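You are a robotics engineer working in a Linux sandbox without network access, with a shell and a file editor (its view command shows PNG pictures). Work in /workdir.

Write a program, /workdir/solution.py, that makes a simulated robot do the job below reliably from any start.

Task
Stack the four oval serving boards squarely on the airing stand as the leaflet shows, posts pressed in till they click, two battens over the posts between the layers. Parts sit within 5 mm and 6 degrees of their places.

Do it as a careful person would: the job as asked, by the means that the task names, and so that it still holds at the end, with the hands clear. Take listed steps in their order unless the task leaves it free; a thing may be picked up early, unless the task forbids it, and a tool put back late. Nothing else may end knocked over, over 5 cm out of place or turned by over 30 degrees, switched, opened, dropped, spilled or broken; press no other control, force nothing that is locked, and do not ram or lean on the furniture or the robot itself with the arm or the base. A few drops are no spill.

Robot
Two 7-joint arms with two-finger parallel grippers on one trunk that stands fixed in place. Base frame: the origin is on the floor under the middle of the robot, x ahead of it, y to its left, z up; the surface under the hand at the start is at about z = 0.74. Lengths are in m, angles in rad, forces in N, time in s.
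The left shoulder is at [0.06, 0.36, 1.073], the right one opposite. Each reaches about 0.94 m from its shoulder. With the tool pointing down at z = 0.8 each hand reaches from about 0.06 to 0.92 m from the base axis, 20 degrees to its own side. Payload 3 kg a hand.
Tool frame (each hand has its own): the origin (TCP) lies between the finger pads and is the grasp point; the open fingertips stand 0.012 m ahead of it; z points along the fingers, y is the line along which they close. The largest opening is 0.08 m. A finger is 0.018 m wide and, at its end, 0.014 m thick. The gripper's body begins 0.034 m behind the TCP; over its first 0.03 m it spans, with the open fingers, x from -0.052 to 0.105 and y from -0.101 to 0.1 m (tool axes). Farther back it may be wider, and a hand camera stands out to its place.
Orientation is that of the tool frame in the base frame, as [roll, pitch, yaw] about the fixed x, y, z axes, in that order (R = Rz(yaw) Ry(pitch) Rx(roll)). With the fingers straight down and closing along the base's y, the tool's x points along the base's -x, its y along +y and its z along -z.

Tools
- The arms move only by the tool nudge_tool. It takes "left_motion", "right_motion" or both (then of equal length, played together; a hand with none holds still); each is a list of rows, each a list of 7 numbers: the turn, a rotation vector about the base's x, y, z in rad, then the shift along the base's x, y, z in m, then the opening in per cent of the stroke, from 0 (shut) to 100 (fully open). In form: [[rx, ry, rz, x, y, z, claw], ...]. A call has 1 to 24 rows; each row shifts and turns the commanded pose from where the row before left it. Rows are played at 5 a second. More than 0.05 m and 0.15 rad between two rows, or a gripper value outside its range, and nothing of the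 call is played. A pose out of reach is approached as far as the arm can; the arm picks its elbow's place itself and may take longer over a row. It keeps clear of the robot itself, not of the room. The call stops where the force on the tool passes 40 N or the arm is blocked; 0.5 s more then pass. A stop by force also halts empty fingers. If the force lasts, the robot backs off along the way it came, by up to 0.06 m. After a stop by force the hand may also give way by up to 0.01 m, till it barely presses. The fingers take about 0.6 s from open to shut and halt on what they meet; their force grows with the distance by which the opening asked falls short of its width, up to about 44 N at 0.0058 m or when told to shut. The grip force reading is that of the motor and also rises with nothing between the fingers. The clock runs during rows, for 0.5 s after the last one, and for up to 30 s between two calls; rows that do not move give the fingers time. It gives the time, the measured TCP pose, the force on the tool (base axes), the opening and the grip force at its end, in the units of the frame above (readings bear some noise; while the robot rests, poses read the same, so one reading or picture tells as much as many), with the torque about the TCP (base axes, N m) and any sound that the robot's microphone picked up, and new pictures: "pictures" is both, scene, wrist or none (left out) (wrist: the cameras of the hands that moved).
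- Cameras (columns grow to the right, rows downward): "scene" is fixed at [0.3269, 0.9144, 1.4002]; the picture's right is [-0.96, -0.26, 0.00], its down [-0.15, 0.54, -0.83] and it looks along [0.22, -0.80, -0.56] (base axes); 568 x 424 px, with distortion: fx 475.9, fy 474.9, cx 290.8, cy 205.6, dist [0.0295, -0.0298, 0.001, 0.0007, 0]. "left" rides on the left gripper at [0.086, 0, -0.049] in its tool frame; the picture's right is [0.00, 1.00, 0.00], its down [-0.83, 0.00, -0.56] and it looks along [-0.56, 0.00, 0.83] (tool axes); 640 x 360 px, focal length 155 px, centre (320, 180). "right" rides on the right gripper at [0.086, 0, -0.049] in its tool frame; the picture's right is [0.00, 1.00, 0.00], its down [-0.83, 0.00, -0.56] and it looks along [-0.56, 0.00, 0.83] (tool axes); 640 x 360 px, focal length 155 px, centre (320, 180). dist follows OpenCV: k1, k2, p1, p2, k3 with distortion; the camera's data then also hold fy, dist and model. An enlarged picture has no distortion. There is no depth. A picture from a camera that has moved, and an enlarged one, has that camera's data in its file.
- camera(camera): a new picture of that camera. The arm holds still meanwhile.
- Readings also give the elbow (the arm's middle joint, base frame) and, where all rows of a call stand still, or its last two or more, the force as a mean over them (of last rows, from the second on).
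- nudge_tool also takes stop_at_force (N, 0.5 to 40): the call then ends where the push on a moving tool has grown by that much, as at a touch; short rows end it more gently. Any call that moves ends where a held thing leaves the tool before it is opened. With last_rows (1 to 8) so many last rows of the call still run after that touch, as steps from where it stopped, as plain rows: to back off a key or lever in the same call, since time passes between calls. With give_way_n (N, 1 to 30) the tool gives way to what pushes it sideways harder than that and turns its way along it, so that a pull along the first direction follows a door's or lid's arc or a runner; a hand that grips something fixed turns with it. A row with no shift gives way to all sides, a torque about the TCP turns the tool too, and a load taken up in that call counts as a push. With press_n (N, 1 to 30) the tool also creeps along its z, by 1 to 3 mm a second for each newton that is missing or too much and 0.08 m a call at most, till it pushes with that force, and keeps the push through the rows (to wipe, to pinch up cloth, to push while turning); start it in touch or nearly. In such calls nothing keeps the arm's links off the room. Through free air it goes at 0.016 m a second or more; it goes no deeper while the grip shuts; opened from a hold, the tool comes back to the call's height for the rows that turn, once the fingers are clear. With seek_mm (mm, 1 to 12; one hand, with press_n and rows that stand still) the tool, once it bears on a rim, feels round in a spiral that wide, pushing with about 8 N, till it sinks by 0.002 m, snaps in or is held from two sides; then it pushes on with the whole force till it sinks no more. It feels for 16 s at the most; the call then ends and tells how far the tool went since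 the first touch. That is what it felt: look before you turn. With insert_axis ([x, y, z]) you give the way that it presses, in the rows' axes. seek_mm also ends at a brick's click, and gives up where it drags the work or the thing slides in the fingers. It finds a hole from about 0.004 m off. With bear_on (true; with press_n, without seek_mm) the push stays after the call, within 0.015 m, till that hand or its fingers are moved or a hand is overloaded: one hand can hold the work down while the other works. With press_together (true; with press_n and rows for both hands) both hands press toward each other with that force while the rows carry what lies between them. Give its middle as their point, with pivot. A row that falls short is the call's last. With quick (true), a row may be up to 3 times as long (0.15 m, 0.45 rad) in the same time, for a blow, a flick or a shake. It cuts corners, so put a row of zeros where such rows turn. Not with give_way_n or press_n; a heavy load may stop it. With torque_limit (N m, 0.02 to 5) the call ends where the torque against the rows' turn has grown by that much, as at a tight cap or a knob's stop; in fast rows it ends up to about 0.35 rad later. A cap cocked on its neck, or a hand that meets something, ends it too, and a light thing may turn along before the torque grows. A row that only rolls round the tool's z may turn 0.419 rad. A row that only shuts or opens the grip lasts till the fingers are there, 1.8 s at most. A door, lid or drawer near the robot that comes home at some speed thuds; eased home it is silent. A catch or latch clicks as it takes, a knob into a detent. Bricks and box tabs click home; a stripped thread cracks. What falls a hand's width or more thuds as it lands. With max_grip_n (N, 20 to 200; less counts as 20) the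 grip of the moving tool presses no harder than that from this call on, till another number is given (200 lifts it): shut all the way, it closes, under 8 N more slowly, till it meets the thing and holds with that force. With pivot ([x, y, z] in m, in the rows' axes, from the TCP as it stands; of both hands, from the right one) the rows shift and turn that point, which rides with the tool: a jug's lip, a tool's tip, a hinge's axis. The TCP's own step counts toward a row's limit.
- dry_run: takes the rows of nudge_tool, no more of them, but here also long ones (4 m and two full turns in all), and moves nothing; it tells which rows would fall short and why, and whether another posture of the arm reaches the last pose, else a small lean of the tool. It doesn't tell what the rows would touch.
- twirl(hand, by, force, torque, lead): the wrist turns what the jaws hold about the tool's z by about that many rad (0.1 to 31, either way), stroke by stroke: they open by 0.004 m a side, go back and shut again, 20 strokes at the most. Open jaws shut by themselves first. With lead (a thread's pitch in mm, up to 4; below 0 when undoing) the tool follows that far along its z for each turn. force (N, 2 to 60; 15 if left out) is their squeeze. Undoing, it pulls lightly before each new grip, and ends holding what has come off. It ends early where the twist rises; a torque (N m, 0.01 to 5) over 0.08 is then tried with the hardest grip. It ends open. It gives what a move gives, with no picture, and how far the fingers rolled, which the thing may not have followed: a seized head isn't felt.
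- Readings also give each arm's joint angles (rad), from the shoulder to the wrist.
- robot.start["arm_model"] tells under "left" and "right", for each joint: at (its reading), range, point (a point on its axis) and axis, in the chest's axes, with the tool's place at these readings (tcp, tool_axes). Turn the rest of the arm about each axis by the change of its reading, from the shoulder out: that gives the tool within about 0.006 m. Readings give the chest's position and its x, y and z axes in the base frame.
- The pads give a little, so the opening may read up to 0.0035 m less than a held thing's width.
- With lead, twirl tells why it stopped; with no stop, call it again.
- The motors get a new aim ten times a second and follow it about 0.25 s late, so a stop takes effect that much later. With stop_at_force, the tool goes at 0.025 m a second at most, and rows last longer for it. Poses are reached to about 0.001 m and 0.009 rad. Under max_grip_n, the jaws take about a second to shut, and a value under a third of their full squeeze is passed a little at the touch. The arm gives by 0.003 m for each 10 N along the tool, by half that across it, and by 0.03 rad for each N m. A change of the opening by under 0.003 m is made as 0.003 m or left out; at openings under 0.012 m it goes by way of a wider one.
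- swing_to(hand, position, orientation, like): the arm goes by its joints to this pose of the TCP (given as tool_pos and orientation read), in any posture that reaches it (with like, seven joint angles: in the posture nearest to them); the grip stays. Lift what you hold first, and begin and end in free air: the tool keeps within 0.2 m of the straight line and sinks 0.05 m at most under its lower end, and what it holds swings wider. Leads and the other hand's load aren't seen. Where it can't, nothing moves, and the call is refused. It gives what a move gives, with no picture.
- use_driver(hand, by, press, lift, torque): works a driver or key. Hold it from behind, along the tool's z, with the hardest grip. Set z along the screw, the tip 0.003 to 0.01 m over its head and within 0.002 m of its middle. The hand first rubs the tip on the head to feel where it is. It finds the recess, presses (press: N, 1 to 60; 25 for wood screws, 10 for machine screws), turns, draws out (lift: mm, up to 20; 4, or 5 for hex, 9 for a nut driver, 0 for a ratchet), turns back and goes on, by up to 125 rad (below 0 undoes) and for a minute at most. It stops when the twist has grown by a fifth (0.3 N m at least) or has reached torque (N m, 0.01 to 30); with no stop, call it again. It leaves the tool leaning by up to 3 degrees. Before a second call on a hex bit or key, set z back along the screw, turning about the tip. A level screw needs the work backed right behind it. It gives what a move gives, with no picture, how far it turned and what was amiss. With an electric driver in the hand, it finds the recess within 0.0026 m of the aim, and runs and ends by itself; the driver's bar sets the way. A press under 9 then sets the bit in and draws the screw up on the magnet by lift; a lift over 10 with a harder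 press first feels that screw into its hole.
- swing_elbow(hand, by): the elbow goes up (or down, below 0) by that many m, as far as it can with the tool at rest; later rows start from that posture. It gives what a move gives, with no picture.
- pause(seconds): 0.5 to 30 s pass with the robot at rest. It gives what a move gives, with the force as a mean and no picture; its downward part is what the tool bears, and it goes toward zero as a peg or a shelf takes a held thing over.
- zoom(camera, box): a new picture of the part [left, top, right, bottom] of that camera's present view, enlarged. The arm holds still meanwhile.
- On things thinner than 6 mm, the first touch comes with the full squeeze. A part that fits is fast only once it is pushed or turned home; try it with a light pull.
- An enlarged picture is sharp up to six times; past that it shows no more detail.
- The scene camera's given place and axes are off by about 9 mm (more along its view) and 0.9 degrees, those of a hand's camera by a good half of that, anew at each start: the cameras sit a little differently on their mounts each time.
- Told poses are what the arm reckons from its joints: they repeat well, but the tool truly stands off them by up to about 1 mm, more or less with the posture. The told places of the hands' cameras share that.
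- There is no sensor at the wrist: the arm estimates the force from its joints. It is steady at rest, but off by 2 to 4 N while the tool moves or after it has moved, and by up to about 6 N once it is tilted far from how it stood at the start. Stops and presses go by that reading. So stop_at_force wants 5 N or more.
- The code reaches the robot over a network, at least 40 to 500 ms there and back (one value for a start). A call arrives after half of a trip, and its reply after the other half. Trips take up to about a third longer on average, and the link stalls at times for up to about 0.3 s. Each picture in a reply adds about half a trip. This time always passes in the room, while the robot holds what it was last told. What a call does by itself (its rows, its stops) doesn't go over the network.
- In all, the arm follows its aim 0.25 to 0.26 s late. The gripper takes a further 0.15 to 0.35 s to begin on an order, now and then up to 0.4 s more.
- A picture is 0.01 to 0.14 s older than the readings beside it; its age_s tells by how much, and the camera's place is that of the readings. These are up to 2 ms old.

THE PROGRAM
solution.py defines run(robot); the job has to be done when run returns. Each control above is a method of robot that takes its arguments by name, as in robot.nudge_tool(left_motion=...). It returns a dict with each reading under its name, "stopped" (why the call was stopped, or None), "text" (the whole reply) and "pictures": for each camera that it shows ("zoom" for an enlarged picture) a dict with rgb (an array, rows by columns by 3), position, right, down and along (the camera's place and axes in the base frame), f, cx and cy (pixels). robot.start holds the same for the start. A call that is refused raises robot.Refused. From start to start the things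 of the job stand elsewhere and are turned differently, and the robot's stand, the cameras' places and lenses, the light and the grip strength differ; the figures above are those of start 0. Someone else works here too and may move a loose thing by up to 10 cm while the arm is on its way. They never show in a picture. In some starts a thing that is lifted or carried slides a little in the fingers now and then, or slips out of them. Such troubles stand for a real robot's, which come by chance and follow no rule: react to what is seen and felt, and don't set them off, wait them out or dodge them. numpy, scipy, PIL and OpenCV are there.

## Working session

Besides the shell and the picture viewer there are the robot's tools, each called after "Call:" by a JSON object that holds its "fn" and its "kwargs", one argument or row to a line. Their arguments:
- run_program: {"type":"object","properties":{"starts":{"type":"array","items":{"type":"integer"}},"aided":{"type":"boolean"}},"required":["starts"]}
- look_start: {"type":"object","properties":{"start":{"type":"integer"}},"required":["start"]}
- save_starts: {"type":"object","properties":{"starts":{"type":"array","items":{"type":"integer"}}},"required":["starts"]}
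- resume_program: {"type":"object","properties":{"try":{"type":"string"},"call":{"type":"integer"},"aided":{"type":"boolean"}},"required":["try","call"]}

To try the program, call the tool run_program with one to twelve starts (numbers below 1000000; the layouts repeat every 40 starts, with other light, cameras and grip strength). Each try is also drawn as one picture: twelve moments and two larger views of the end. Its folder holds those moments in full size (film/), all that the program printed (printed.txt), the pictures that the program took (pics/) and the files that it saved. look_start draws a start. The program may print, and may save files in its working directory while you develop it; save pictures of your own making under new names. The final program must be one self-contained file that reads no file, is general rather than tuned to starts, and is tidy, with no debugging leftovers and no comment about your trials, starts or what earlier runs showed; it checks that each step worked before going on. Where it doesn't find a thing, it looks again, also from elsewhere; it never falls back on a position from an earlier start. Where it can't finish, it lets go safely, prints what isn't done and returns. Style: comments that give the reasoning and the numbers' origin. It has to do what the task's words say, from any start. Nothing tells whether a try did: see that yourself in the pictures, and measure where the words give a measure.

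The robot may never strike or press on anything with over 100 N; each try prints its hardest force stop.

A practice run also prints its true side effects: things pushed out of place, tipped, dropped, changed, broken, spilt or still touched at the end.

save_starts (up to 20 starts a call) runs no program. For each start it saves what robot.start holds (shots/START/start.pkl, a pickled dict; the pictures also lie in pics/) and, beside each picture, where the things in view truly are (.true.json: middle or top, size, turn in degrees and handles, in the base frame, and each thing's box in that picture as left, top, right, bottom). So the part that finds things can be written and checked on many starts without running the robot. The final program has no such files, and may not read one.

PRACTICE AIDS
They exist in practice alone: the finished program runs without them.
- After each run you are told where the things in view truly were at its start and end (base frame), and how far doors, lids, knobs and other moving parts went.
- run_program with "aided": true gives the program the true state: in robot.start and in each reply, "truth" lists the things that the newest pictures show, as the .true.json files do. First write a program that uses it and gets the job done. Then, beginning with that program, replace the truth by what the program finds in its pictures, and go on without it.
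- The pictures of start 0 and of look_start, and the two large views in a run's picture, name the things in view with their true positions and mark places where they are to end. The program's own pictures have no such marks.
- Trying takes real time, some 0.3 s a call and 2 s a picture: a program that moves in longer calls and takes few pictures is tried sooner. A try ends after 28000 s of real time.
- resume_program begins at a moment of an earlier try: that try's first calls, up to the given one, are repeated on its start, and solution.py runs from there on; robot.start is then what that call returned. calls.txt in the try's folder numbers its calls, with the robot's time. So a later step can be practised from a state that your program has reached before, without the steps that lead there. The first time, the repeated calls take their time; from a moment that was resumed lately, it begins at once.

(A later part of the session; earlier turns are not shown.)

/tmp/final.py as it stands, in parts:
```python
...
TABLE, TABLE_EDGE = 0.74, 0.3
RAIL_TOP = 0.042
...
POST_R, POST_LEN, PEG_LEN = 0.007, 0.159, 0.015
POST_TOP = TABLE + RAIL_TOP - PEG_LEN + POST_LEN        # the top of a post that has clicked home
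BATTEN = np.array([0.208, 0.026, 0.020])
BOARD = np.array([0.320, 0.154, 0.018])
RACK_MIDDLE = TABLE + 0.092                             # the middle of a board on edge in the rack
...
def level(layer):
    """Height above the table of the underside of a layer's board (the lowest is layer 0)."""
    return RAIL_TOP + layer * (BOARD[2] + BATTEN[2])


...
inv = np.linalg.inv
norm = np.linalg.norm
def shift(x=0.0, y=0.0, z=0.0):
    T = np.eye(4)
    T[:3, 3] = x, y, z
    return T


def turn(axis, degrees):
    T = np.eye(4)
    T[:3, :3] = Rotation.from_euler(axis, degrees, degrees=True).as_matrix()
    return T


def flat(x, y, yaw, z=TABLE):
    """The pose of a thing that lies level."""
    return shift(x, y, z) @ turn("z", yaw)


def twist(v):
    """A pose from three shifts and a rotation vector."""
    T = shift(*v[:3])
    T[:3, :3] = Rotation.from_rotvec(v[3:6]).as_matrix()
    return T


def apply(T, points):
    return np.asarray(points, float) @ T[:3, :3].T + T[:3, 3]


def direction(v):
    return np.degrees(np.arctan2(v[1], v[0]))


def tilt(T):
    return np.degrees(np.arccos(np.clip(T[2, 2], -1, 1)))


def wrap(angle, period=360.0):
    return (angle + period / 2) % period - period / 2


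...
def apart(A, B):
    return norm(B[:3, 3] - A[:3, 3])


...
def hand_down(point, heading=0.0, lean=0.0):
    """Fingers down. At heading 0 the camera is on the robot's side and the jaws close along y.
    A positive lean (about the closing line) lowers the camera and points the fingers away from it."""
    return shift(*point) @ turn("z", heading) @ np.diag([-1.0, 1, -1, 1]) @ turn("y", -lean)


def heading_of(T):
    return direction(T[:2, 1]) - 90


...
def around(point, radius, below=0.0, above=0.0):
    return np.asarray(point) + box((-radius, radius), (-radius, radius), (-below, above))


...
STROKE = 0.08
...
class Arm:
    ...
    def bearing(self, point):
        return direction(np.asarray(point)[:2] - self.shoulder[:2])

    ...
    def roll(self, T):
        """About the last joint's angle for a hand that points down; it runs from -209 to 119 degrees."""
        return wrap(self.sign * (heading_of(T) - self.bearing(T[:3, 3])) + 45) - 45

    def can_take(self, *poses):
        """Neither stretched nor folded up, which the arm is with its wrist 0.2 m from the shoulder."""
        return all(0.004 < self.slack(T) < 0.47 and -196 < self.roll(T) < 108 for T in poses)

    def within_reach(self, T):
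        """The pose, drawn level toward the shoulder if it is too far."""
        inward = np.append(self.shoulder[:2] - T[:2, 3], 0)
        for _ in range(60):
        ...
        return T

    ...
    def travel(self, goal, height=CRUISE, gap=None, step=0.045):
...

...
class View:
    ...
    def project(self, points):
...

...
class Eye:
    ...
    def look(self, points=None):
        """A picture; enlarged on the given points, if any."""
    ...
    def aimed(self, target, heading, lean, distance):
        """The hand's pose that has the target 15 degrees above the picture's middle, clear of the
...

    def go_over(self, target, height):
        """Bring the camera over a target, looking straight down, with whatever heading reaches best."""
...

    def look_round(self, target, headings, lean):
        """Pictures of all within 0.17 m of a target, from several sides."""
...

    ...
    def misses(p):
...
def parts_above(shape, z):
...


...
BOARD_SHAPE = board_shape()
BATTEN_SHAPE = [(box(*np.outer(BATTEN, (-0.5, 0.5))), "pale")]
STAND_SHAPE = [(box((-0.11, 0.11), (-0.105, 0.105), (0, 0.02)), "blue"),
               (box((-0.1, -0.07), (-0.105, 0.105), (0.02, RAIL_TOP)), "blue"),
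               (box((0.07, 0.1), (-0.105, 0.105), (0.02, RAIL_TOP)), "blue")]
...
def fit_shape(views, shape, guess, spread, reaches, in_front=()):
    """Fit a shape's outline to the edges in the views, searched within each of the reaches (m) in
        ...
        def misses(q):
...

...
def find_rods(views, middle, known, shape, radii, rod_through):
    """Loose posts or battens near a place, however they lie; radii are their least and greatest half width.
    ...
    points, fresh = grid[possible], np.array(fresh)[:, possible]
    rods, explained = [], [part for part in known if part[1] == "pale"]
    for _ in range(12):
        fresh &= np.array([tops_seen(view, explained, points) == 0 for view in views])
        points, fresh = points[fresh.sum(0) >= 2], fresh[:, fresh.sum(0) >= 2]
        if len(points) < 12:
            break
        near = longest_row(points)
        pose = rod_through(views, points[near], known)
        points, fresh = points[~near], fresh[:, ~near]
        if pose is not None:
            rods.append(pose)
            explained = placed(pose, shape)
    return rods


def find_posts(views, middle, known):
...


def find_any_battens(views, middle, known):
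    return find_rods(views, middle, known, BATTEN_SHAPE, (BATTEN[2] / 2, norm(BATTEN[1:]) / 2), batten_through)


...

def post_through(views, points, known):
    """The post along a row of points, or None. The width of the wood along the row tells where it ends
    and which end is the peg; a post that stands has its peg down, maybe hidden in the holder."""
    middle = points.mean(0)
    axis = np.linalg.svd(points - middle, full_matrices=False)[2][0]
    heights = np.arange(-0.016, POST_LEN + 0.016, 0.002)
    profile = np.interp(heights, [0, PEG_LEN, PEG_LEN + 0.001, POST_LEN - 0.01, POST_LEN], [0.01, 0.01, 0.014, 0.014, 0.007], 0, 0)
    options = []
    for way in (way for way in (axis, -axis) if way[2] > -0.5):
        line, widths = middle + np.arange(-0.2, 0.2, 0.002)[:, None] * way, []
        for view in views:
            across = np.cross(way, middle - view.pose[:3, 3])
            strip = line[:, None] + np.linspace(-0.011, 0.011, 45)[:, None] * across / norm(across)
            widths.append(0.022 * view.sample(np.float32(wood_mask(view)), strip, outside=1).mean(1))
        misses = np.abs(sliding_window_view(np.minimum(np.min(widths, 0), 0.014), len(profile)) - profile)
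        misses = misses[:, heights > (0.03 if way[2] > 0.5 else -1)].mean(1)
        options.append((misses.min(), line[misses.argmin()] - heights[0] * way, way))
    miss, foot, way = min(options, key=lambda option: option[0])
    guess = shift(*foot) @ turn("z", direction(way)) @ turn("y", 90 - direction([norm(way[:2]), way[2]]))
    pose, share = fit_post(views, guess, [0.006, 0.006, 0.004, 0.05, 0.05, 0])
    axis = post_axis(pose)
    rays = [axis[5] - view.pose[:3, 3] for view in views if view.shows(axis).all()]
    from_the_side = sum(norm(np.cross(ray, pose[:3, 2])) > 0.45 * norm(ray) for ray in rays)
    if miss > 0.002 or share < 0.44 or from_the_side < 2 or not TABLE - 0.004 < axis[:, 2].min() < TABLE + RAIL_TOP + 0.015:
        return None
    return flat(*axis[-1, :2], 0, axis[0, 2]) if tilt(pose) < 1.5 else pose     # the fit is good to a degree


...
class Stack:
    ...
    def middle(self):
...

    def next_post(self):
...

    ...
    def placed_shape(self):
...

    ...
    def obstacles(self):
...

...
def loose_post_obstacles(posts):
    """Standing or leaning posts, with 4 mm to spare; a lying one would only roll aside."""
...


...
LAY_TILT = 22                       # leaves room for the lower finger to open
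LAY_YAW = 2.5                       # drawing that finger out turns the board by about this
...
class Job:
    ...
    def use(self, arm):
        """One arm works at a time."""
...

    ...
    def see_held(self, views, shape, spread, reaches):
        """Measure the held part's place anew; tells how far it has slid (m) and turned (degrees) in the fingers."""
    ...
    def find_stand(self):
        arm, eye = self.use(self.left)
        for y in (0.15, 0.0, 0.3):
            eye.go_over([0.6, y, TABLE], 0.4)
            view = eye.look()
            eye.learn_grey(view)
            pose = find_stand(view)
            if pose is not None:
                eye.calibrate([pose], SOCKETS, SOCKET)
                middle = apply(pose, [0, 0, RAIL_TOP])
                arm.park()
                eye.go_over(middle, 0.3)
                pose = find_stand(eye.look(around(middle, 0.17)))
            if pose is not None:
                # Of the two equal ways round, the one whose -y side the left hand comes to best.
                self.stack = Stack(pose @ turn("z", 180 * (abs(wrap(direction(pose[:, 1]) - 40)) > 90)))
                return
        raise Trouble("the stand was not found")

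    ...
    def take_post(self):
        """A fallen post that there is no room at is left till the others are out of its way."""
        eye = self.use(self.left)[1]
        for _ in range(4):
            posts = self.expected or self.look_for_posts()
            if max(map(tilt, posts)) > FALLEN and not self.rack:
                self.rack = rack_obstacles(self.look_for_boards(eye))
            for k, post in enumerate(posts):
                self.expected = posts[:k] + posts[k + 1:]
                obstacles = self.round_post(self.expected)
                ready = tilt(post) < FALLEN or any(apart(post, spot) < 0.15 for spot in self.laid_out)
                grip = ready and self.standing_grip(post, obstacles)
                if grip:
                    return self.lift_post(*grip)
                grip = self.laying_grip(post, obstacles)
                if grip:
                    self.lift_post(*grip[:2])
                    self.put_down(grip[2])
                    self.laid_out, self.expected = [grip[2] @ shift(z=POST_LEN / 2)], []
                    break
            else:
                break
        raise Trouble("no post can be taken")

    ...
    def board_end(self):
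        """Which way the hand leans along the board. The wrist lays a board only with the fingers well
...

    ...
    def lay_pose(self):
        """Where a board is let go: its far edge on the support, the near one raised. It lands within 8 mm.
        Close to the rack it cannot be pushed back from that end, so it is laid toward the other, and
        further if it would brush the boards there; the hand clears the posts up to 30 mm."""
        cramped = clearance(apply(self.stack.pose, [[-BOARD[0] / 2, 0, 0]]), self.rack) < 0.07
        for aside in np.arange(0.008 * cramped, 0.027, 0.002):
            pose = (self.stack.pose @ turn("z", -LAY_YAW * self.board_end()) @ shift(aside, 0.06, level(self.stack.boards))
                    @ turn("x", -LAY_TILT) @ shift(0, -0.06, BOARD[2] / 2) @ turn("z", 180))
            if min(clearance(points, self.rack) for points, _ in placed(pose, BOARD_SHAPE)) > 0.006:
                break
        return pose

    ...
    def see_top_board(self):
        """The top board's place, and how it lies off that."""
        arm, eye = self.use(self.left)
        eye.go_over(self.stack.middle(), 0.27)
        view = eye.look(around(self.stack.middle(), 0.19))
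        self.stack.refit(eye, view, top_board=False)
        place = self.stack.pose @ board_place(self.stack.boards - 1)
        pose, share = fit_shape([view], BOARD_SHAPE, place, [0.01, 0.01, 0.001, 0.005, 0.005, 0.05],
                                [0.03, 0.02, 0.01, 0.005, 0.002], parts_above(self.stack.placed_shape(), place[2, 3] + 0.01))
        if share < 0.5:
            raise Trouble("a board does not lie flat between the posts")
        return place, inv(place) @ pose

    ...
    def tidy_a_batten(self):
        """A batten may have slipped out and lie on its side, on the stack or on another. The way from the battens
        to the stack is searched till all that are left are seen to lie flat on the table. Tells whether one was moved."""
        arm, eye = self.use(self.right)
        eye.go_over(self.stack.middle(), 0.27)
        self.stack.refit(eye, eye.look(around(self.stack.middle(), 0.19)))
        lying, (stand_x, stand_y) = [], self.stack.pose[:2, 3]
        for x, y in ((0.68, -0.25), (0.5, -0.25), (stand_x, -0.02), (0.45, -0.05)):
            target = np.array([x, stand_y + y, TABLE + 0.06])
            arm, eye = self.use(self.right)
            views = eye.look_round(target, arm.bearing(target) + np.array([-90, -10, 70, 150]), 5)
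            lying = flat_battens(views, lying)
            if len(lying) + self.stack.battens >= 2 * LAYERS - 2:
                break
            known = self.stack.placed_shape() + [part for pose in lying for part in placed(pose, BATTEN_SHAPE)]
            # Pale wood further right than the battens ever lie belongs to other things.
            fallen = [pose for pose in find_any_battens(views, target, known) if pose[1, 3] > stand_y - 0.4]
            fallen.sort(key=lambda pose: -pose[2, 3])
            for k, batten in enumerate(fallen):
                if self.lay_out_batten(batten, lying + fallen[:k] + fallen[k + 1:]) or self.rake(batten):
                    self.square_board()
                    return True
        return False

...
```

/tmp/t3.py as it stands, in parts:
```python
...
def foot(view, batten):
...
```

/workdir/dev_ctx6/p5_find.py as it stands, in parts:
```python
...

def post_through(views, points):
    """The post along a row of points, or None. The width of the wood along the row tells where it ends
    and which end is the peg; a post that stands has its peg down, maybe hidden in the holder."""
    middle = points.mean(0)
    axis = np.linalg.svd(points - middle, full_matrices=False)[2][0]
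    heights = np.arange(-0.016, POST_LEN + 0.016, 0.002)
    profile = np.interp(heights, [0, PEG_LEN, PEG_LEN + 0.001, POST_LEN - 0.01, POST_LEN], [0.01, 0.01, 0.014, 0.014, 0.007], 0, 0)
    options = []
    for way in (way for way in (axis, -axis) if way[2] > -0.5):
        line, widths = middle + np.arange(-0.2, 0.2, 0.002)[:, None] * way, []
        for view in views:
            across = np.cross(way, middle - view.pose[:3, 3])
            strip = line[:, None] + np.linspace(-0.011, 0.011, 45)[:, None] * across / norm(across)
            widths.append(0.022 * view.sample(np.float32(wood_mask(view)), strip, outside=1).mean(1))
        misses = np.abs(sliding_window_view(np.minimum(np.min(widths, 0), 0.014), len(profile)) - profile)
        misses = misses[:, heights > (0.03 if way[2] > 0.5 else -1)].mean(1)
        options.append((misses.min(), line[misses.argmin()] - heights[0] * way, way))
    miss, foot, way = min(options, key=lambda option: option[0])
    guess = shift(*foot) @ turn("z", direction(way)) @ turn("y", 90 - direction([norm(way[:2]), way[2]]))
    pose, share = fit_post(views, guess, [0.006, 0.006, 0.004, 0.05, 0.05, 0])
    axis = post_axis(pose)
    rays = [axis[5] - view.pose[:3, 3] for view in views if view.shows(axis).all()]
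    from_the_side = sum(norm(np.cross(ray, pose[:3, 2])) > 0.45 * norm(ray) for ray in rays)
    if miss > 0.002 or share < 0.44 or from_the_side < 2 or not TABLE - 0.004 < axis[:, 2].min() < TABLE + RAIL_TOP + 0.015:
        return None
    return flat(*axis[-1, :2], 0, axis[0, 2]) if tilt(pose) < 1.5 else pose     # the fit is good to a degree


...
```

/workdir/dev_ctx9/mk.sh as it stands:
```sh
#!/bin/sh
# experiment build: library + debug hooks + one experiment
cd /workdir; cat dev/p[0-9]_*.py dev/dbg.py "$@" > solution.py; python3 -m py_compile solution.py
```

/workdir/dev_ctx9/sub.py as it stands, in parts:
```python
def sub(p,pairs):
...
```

```bash
cd /workdir && for f in dev/p[0-9]_*.py; do awk -v f=$(basename $f) 'length>120{print f":"FNR": "$0}' $f; done
```

```text
p3_eye.py:95:         poses = [self.aimed(target, self.arm.bearing(target) + self.arm.sign * by, -19, height) for by in (70, 0, -70, -150)]
p3_eye.py:140:         model = np.vstack([apply(pose @ twist([x, y, 0, 0, 0, yaw]), holes) for pose, (x, y, yaw) in zip(things, moves)])
p3_eye.py:151:         p = least_squares(lambda q: np.r_[misses(q)[pairs].ravel() / tolerance, q / spread], p, loss="soft_l1", x_scale=1e-3).x
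p5_find.py:53:         fit = least_squares(lambda p: out[:, :2] @ p[:2] + p[2] - rim, [0, 0, diameter / 2], loss="cauchy", f_scale=2e-4)
p5_find.py:74:             pose, share = fit_shape([view], STAND_SHAPE, guess, [0.003, 0.003, 0.006, 0, 0, 0.03], [0.008, 0.005, 0.003])
p5_find.py:90:         cv2.fillConvexPoly(tops, np.int32(cv2.convexHull(view.project(corners).astype(np.float32))), corners[:, 2].max())
p5_find.py:154:     profile = np.interp(heights, [0, PEG_LEN, PEG_LEN + 0.001, POST_LEN - 0.01, POST_LEN], [0.01, 0.01, 0.014, 0.014, 0.007], 0, 0)
p5_find.py:171:     if miss > 0.002 or share < 0.44 or from_the_side < 2 or not TABLE - 0.004 < axis[:, 2].min() < TABLE + RAIL_TOP + 0.015:
p5_find.py:280:             score += cv2.filter2D(dark, -1, np.float32(wood / wood.sum() - 0.4 * sides / sides.sum() - 0.2 * ends / ends.sum()))
p6_stack.py:86:     row = sorted((pose[:3, 3] for pose in posts if tilt(pose) < 5 and pose[2, 3] < TABLE + 0.015), key=lambda foot: foot[1])
p6_stack.py:87:     return [(flat(*row[0][:2], direction(row[-1] - row[0])) @ shift(x=0.075), 0.1, 0.028, TABLE + 0.022)] if row[1:] else []
p6_stack.py:99:     return [(flat(*T[:2, 3], direction(T[:, 0])), BATTEN[0] / 8, BATTEN[1] / 2, T[2, 3] + BATTEN[2] / 2) for T in quarters]
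p6_stack.py:104:     return [(flat(foot + z * np.tan(np.radians(30)) + 0.2, 0, 0), 0.2, 1, TABLE + z + 0.004) for z in np.arange(0, 0.12, 0.008)]
p7_job.py:13: FLANKS = [np.array([[x * BOARD[0] / 2, y * BOARD[1] / 2, 0.008], [x, y, 0]]) for x, y in ((1, 0), (-1, 0), (0, 1), (0, -1))]
p7_job.py:33:         self.upright = None         # how to swing a board back on edge: the hand's pose after, before, its joints before
p7_job.py:155:         """The loose posts. One in the next socket comes first, then those that lean, as they may rest against the others.
p7_job.py:158:         round_it = [(x, y, 5) for x, y in ((0.13, 0.15), (0.13, -0.08), (-0.08, 0.15), (-0.08, -0.1), (-0.12, 0.4), (0.13, 0.4))]
p7_job.py:161:             views = self.eyes[self.left].look_round(target, (50, 17, -17, -50) if lean == 20 else (80, 25, -25, -80), lean)
p7_job.py:165:                 return sorted(posts, key=lambda pose: (apart(pose, self.stack.next_post()) > 0.02, -tilt(pose), -pose[1, 3]))
p7_job.py:171:         return self.stack.obstacles() + self.rack + self.holder + loose_post_obstacles(others) + [(np.eye(4), 2, 2, TABLE)]
p7_job.py:189:         """The most upright grip that also reaches the socket, or None; beyond 50 degrees the camera loses sight of the peg."""
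p7_job.py:192:         turns = sorted(range(0, 360, 15), key=lambda by: abs(wrap(heading_of(post @ turn("z", by)) - arm.bearing(post[:3, 3]))))
p7_job.py:199:         spots = [flat(TABLE_EDGE + x, self.stack.pose[1, 3], way, TABLE + POST_R) @ turn("y", 90) @ shift(z=-POST_LEN / 2)
p7_job.py:343:         local = inv(board) @ hand_down(apply(board, [0.028 * end, 0.06, 0]), direction(-end * board[:, 0]), -20 if end > 0 else -25)
p7_job.py:352:         slid, turned = self.see_held([self.eyes[self.left].look()], BOARD_SHAPE, [0.002, 0.008, 0.0003, 0.002, 0.002, 0.15],
p7_job.py:381:             pose = (self.stack.pose @ turn("z", -LAY_YAW * self.board_end()) @ shift(aside, 0.06, level(self.stack.boards))
p7_job.py:395:             before, posture = (arm.aim, arm.joints), [0.6, -0.1, 0, 2.2, -1.7, 0.9, 0.6 if self.board_end() > 0 else -2.4]
p7_job.py:426:                                 [0.03, 0.02, 0.01, 0.005, 0.002], parts_above(self.stack.placed_shape(), place[2, 3] + 0.01))
p7_job.py:461:         for (by, gap), lean in product(((0, 0), (180, 0), (90, 0), (-90, 0), (90, STROKE), (-90, STROKE)), (0, -20, 20)):
p7_job.py:480:         """Those that lie flat, the nearest first. They are sought where one has been laid out, then to the stand's right."""
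p7_job.py:482:         places = [0, self.stack.pose[1, 3]] + np.array([[0.62, -0.27], [0.5, -0.35], [0.7, -0.35], [0.5, -0.15], [0.42, 0.05]])
p7_job.py:564:         to the stack is searched till all that are left are seen to lie flat on the table. Tells whether one was moved."""
```

```bash
cd /workdir && python3 - <<'E'
exec(open('/workdir/dev/sub.py').read())
sub('p3_eye.py',[
('''        poses = [self.aimed(target, self.arm.bearing(target) + self.arm.sign * by, -19, height) for by in (70, 0, -70, -150)]
        self.arm.travel(self.arm.within_reach(next((T for T in poses if self.arm.can_take(T)), poses[-1])))
''','''        arm = self.arm
        poses = [self.aimed(target, arm.bearing(target) + arm.sign * by, -19, height) for by in (70, 0, -70, -150)]
        arm.travel(arm.within_reach(next((T for T in poses if arm.can_take(T)), poses[-1])))
'''),
('''        model = np.vstack([apply(pose @ twist([x, y, 0, 0, 0, yaw]), holes) for pose, (x, y, yaw) in zip(things, moves)])
''','''        model = np.vstack([apply(T @ twist([x, y, 0, 0, 0, yaw]), holes) for T, (x, y, yaw) in zip(things, moves)])
'''),
('''        p = least_squares(lambda q: np.r_[misses(q)[pairs].ravel() / tolerance, q / spread], p, loss="soft_l1", x_scale=1e-3).x
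''','''        p = least_squares(lambda q: np.r_[misses(q)[pairs].ravel() / tolerance, q / spread], p,
                          loss="soft_l1", x_scale=1e-3).x
'''),
])
sub('p5_find.py',[
('''        fit = least_squares(lambda p: out[:, :2] @ p[:2] + p[2] - rim, [0, 0, diameter / 2], loss="cauchy", f_scale=2e-4)
''','''        fit = least_squares(lambda p: out[:, :2] @ p[:2] + p[2] - rim, [0, 0, diameter / 2],
                            loss="cauchy", f_scale=2e-4)
'''),
('''            pose, share = fit_shape([view], STAND_SHAPE, guess, [0.003, 0.003, 0.006, 0, 0, 0.03], [0.008, 0.005, 0.003])
''','''            spread = [0.003, 0.003, 0.006, 0, 0, 0.03]
            pose, share = fit_shape([view], STAND_SHAPE, guess, spread, [0.008, 0.005, 0.003])
'''),
('''        cv2.fillConvexPoly(tops, np.int32(cv2.convexHull(view.project(corners).astype(np.float32))), corners[:, 2].max())
''','''        hull = cv2.convexHull(view.project(corners).astype(np.float32))
        cv2.fillConvexPoly(tops, np.int32(hull), corners[:, 2].max())
'''),
('''        pose = rod_through(views, points[near], known)
''','''        pose = rod_through(views, points[near])
'''),
('''    return find_rods(views, middle, known, BATTEN_SHAPE, (BATTEN[2] / 2, norm(BATTEN[1:]) / 2), batten_through)
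''','''    radii = BATTEN[2] / 2, norm(BATTEN[1:]) / 2
    return find_rods(views, middle, known, BATTEN_SHAPE, radii, partial(batten_through, known=known))
'''),
('''def post_through(views, points, known):''','''def post_through(views, points):'''),
('''    profile = np.interp(heights, [0, PEG_LEN, PEG_LEN + 0.001, POST_LEN - 0.01, POST_LEN], [0.01, 0.01, 0.014, 0.014, 0.007], 0, 0)
''','''    profile = np.interp(heights, [0, PEG_LEN, PEG_LEN + 0.001, POST_LEN - 0.01, POST_LEN],
                        [0.01, 0.01, 0.014, 0.014, 0.007], 0, 0)        # peg, shaft and tapered top
'''),
('''    if miss > 0.002 or share < 0.44 or from_the_side < 2 or not TABLE - 0.004 < axis[:, 2].min() < TABLE + RAIL_TOP + 0.015:
''','''    rests = TABLE - 0.004 < axis[:, 2].min() < TABLE + RAIL_TOP + 0.015
    if miss > 0.002 or share < 0.44 or from_the_side < 2 or not rests:
'''),
('''            score += cv2.filter2D(dark, -1, np.float32(wood / wood.sum() - 0.4 * sides / sides.sum() - 0.2 * ends / ends.sum()))
''','''            pattern = wood / wood.sum() - 0.4 * sides / sides.sum() - 0.2 * ends / ends.sum()
            score += cv2.filter2D(dark, -1, np.float32(pattern))
'''),
])
sub('p6_stack.py',[
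('''    row = sorted((pose[:3, 3] for pose in posts if tilt(pose) < 5 and pose[2, 3] < TABLE + 0.015), key=lambda foot: foot[1])
    return [(flat(*row[0][:2], direction(row[-1] - row[0])) @ shift(x=0.075), 0.1, 0.028, TABLE + 0.022)] if row[1:] else []
''','''    feet = [pose[:3, 3] for pose in posts if tilt(pose) < 5 and pose[2, 3] < TABLE + 0.015]
    if len(feet) < 2:
        return []
    last, *_, first = sorted(feet, key=lambda foot: foot[1])
    return [(flat(*last[:2], direction(first - last)) @ shift(x=0.075), *HOLDER[:2] / 2, TABLE + HOLDER[2])]
'''),
('''    return [(flat(*T[:2, 3], direction(T[:, 0])), BATTEN[0] / 8, BATTEN[1] / 2, T[2, 3] + BATTEN[2] / 2) for T in quarters]
''','''    return [(flat(*T[:2, 3], direction(T[:, 0])), BATTEN[0] / 8, BATTEN[1] / 2, T[2, 3] + BATTEN[2] / 2)
            for T in quarters]
'''),
('''    return [(flat(foot + z * np.tan(np.radians(30)) + 0.2, 0, 0), 0.2, 1, TABLE + z + 0.004) for z in np.arange(0, 0.12, 0.008)]
''','''    return [(flat(foot + z * np.tan(np.radians(30)) + 0.2, 0, 0), 0.2, 1, TABLE + z + 0.004)
            for z in np.arange(0, 0.12, 0.008)]
'''),
])
sub('p1_base.py',[
('''BATTEN = np.array([0.208, 0.026, 0.020])
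''','''HOLDER = np.array([0.2, 0.056, 0.022])                  # the block that the posts come in
BATTEN = np.array([0.208, 0.026, 0.020])
'''),
])
sub('p7_job.py',[
('''FLANKS = [np.array([[x * BOARD[0] / 2, y * BOARD[1] / 2, 0.008], [x, y, 0]]) for x, y in ((1, 0), (-1, 0), (0, 1), (0, -1))]
''','''FLANKS = [np.array([[x * BOARD[0] / 2, y * BOARD[1] / 2, 0.008], [x, y, 0]])
          for x, y in ((1, 0), (-1, 0), (0, 1), (0, -1))]
'''),
('''# how to swing a board back on edge: the hand's pose after, before, its joints before''','''# to swing a board back on edge: the pose after turning, pose and joints before'''),
('''        """The loose posts. One in the next socket comes first, then those that lean, as they may rest against the others.
        They are sought behind the stand, then more steeply all round it and as far as a dropped one may roll."""
        behind = [(0.18, y, 20) for y in (0.03, 0.15, -0.08)]
        round_it = [(x, y, 5) for x, y in ((0.13, 0.15), (0.13, -0.08), (-0.08, 0.15), (-0.08, -0.1), (-0.12, 0.4), (0.13, 0.4))]
''','''        """The loose posts. One in the next socket comes first, then those that lean, as they may rest on the others.
        They are sought behind the stand, then more steeply all round it and as far as a dropped one may roll."""
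        behind = [(0.18, y, 20) for y in (0.03, 0.15, -0.08)]
        round_it = [(0.13, y, 5) for y in (0.15, -0.08)] + [(-0.08, y, 5) for y in (0.15, -0.1, 0.4)] + [(0.13, 0.4, 5)]
'''),
('''            views = self.eyes[self.left].look_round(target, (50, 17, -17, -50) if lean == 20 else (80, 25, -25, -80), lean)
            posts = find_posts(views, target, self.stack.placed_shape())
''','''            headings = (50, 17, -17, -50) if lean == 20 else (80, 25, -25, -80)
            views = self.eyes[self.left].look_round(target, headings, lean)
            posts = find_posts(views, target, self.stack.placed_shape())
'''),
('''                return sorted(posts, key=lambda pose: (apart(pose, self.stack.next_post()) > 0.02, -tilt(pose), -pose[1, 3]))
''','''                return sorted(posts, key=lambda T: (apart(T, self.stack.next_post()) > 0.02, -tilt(T), -T[1, 3]))
'''),
('''        return self.stack.obstacles() + self.rack + self.holder + loose_post_obstacles(others) + [(np.eye(4), 2, 2, TABLE)]
''','''        table = np.eye(4), 2, 2, TABLE
        return self.stack.obstacles() + self.rack + self.holder + loose_post_obstacles(others) + [table]
'''),
('''        """The most upright grip that also reaches the socket, or None; beyond 50 degrees the camera loses sight of the peg."""
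''','''        """The most upright grip that also reaches the socket, or None. Beyond a lean of 50 degrees the
        camera loses sight of the peg."""
'''),
('''        turns = sorted(range(0, 360, 15), key=lambda by: abs(wrap(heading_of(post @ turn("z", by)) - arm.bearing(post[:3, 3]))))
''','''        ahead = arm.bearing(post[:3, 3])
        turns = sorted(range(0, 360, 15), key=lambda by: abs(wrap(heading_of(post @ turn("z", by)) - ahead)))
'''),
('''        spots = [flat(TABLE_EDGE + x, self.stack.pose[1, 3], way, TABLE + POST_R) @ turn("y", 90) @ shift(z=-POST_LEN / 2)
''','''        lying = turn("y", 90) @ shift(z=-POST_LEN / 2)
        spots = [flat(TABLE_EDGE + x, self.stack.pose[1, 3], way, TABLE + POST_R) @ lying
'''),
('''        local = inv(board) @ hand_down(apply(board, [0.028 * end, 0.06, 0]), direction(-end * board[:, 0]), -20 if end > 0 else -25)
''','''        lean = -20 if end > 0 else -25
        local = inv(board) @ hand_down(apply(board, [0.028 * end, 0.06, 0]), direction(-end * board[:, 0]), lean)
'''),
('''        slid, turned = self.see_held([self.eyes[self.left].look()], BOARD_SHAPE, [0.002, 0.008, 0.0003, 0.002, 0.002, 0.15],
''','''        view = self.eyes[self.left].look()
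        slid, turned = self.see_held([view], BOARD_SHAPE, [0.002, 0.008, 0.0003, 0.002, 0.002, 0.15],
'''),
('''        for aside in np.arange(0.008 * cramped, 0.027, 0.002):
            pose = (self.stack.pose @ turn("z", -LAY_YAW * self.board_end()) @ shift(aside, 0.06, level(self.stack.boards))
                    @ turn("x", -LAY_TILT) @ shift(0, -0.06, BOARD[2] / 2) @ turn("z", 180))
''','''        support = self.stack.pose @ turn("z", -LAY_YAW * self.board_end()) @ shift(0, 0.06, level(self.stack.boards))
        for aside in np.arange(0.008 * cramped, 0.027, 0.002):
            pose = support @ shift(x=aside) @ turn("x", -LAY_TILT) @ shift(0, -0.06, BOARD[2] / 2) @ turn("z", 180)
'''),
('''        arm, eye = self.use(self.left)
        tilted = self.lay_pose()
''','''        arm = self.use(self.left)[0]
        tilted = self.lay_pose()
'''),
('''            before, posture = (arm.aim, arm.joints), [0.6, -0.1, 0, 2.2, -1.7, 0.9, 0.6 if self.board_end() > 0 else -2.4]
''','''            before = arm.aim, arm.joints
            posture = [0.6, -0.1, 0, 2.2, -1.7, 0.9, 0.6 if self.board_end() > 0 else -2.4]     # the elbow up
'''),
('''        arm, eye = self.use(self.left)
        eye.go_over(self.stack.middle(), 0.27)
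        view = eye.look(around(self.stack.middle(), 0.19))
''','''        eye = self.use(self.left)[1]
        eye.go_over(self.stack.middle(), 0.27)
        view = eye.look(around(self.stack.middle(), 0.19))
'''),
('''        pose, share = fit_shape([view], BOARD_SHAPE, place, [0.01, 0.01, 0.001, 0.005, 0.005, 0.05],
                                [0.03, 0.02, 0.01, 0.005, 0.002], parts_above(self.stack.placed_shape(), place[2, 3] + 0.01))
''','''        posts = parts_above(self.stack.placed_shape(), place[2, 3] + 0.01)
        pose, share = fit_shape([view], BOARD_SHAPE, place, [0.01, 0.01, 0.001, 0.005, 0.005, 0.05],
                                [0.03, 0.02, 0.01, 0.005, 0.002], posts)
'''),
('''        options = []
        for (by, gap), lean in product(((0, 0), (180, 0), (90, 0), (-90, 0), (90, STROKE), (-90, STROKE)), (0, -20, 20)):
''','''        hands = (0, 0), (180, 0), (90, 0), (-90, 0), (90, STROKE), (-90, STROKE)       # turn and gap
        options = []
        for (by, gap), lean in product(hands, (0, -20, 20)):
'''),
('''        """Those that lie flat, the nearest first. They are sought where one has been laid out, then to the stand's right."""
''','''        """Those that lie flat, the nearest first: sought where one has been laid out, then to the stand's right."""
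'''),
('''        places = [0, self.stack.pose[1, 3]] + np.array([[0.62, -0.27], [0.5, -0.35], [0.7, -0.35], [0.5, -0.15], [0.42, 0.05]])
        for x, y in [spot[:2, 3] for spot in self.laid_out[-1:]] + list(places):
''','''        places = [(x, self.stack.pose[1, 3] + y)
                  for x, y in ((0.62, -0.27), (0.5, -0.35), (0.7, -0.35), (0.5, -0.15), (0.42, 0.05))]
        for x, y in [spot[:2, 3] for spot in self.laid_out[-1:]] + places:
'''),
('''        """A batten may have slipped out and lie on its side, on the stack or on another. The way from the battens
        to the stack is searched till all that are left are seen to lie flat on the table. Tells whether one was moved."""
''','''        """A batten may have slipped out and lie on its side, on the stack or on another. The way from the
        battens to the stack is searched till all that are left are seen to lie flat on the table. Tells
        whether one was moved."""
'''),
('''            # Pale wood further right than the battens ever lie belongs to other things.
''','''            # Pale wood to the right of the battens' row belongs to other things.
'''),
])
E
cat dev/p[0-9]_*.py > /tmp/final.py && awk 'length>120{print FNR": "$0}' /tmp/final.py; sh dev/mk.sh; wc -l solution.py; grep -n "post_through\|batten_through" dev/*.py /tmp/t20.py | grep -v "^dev/p5" | head; diff <(cat dev_ctx9/p[0-9]_*.py) /tmp/final.py | grep -c '^>'
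```

```text
1911 solution.py
73
```

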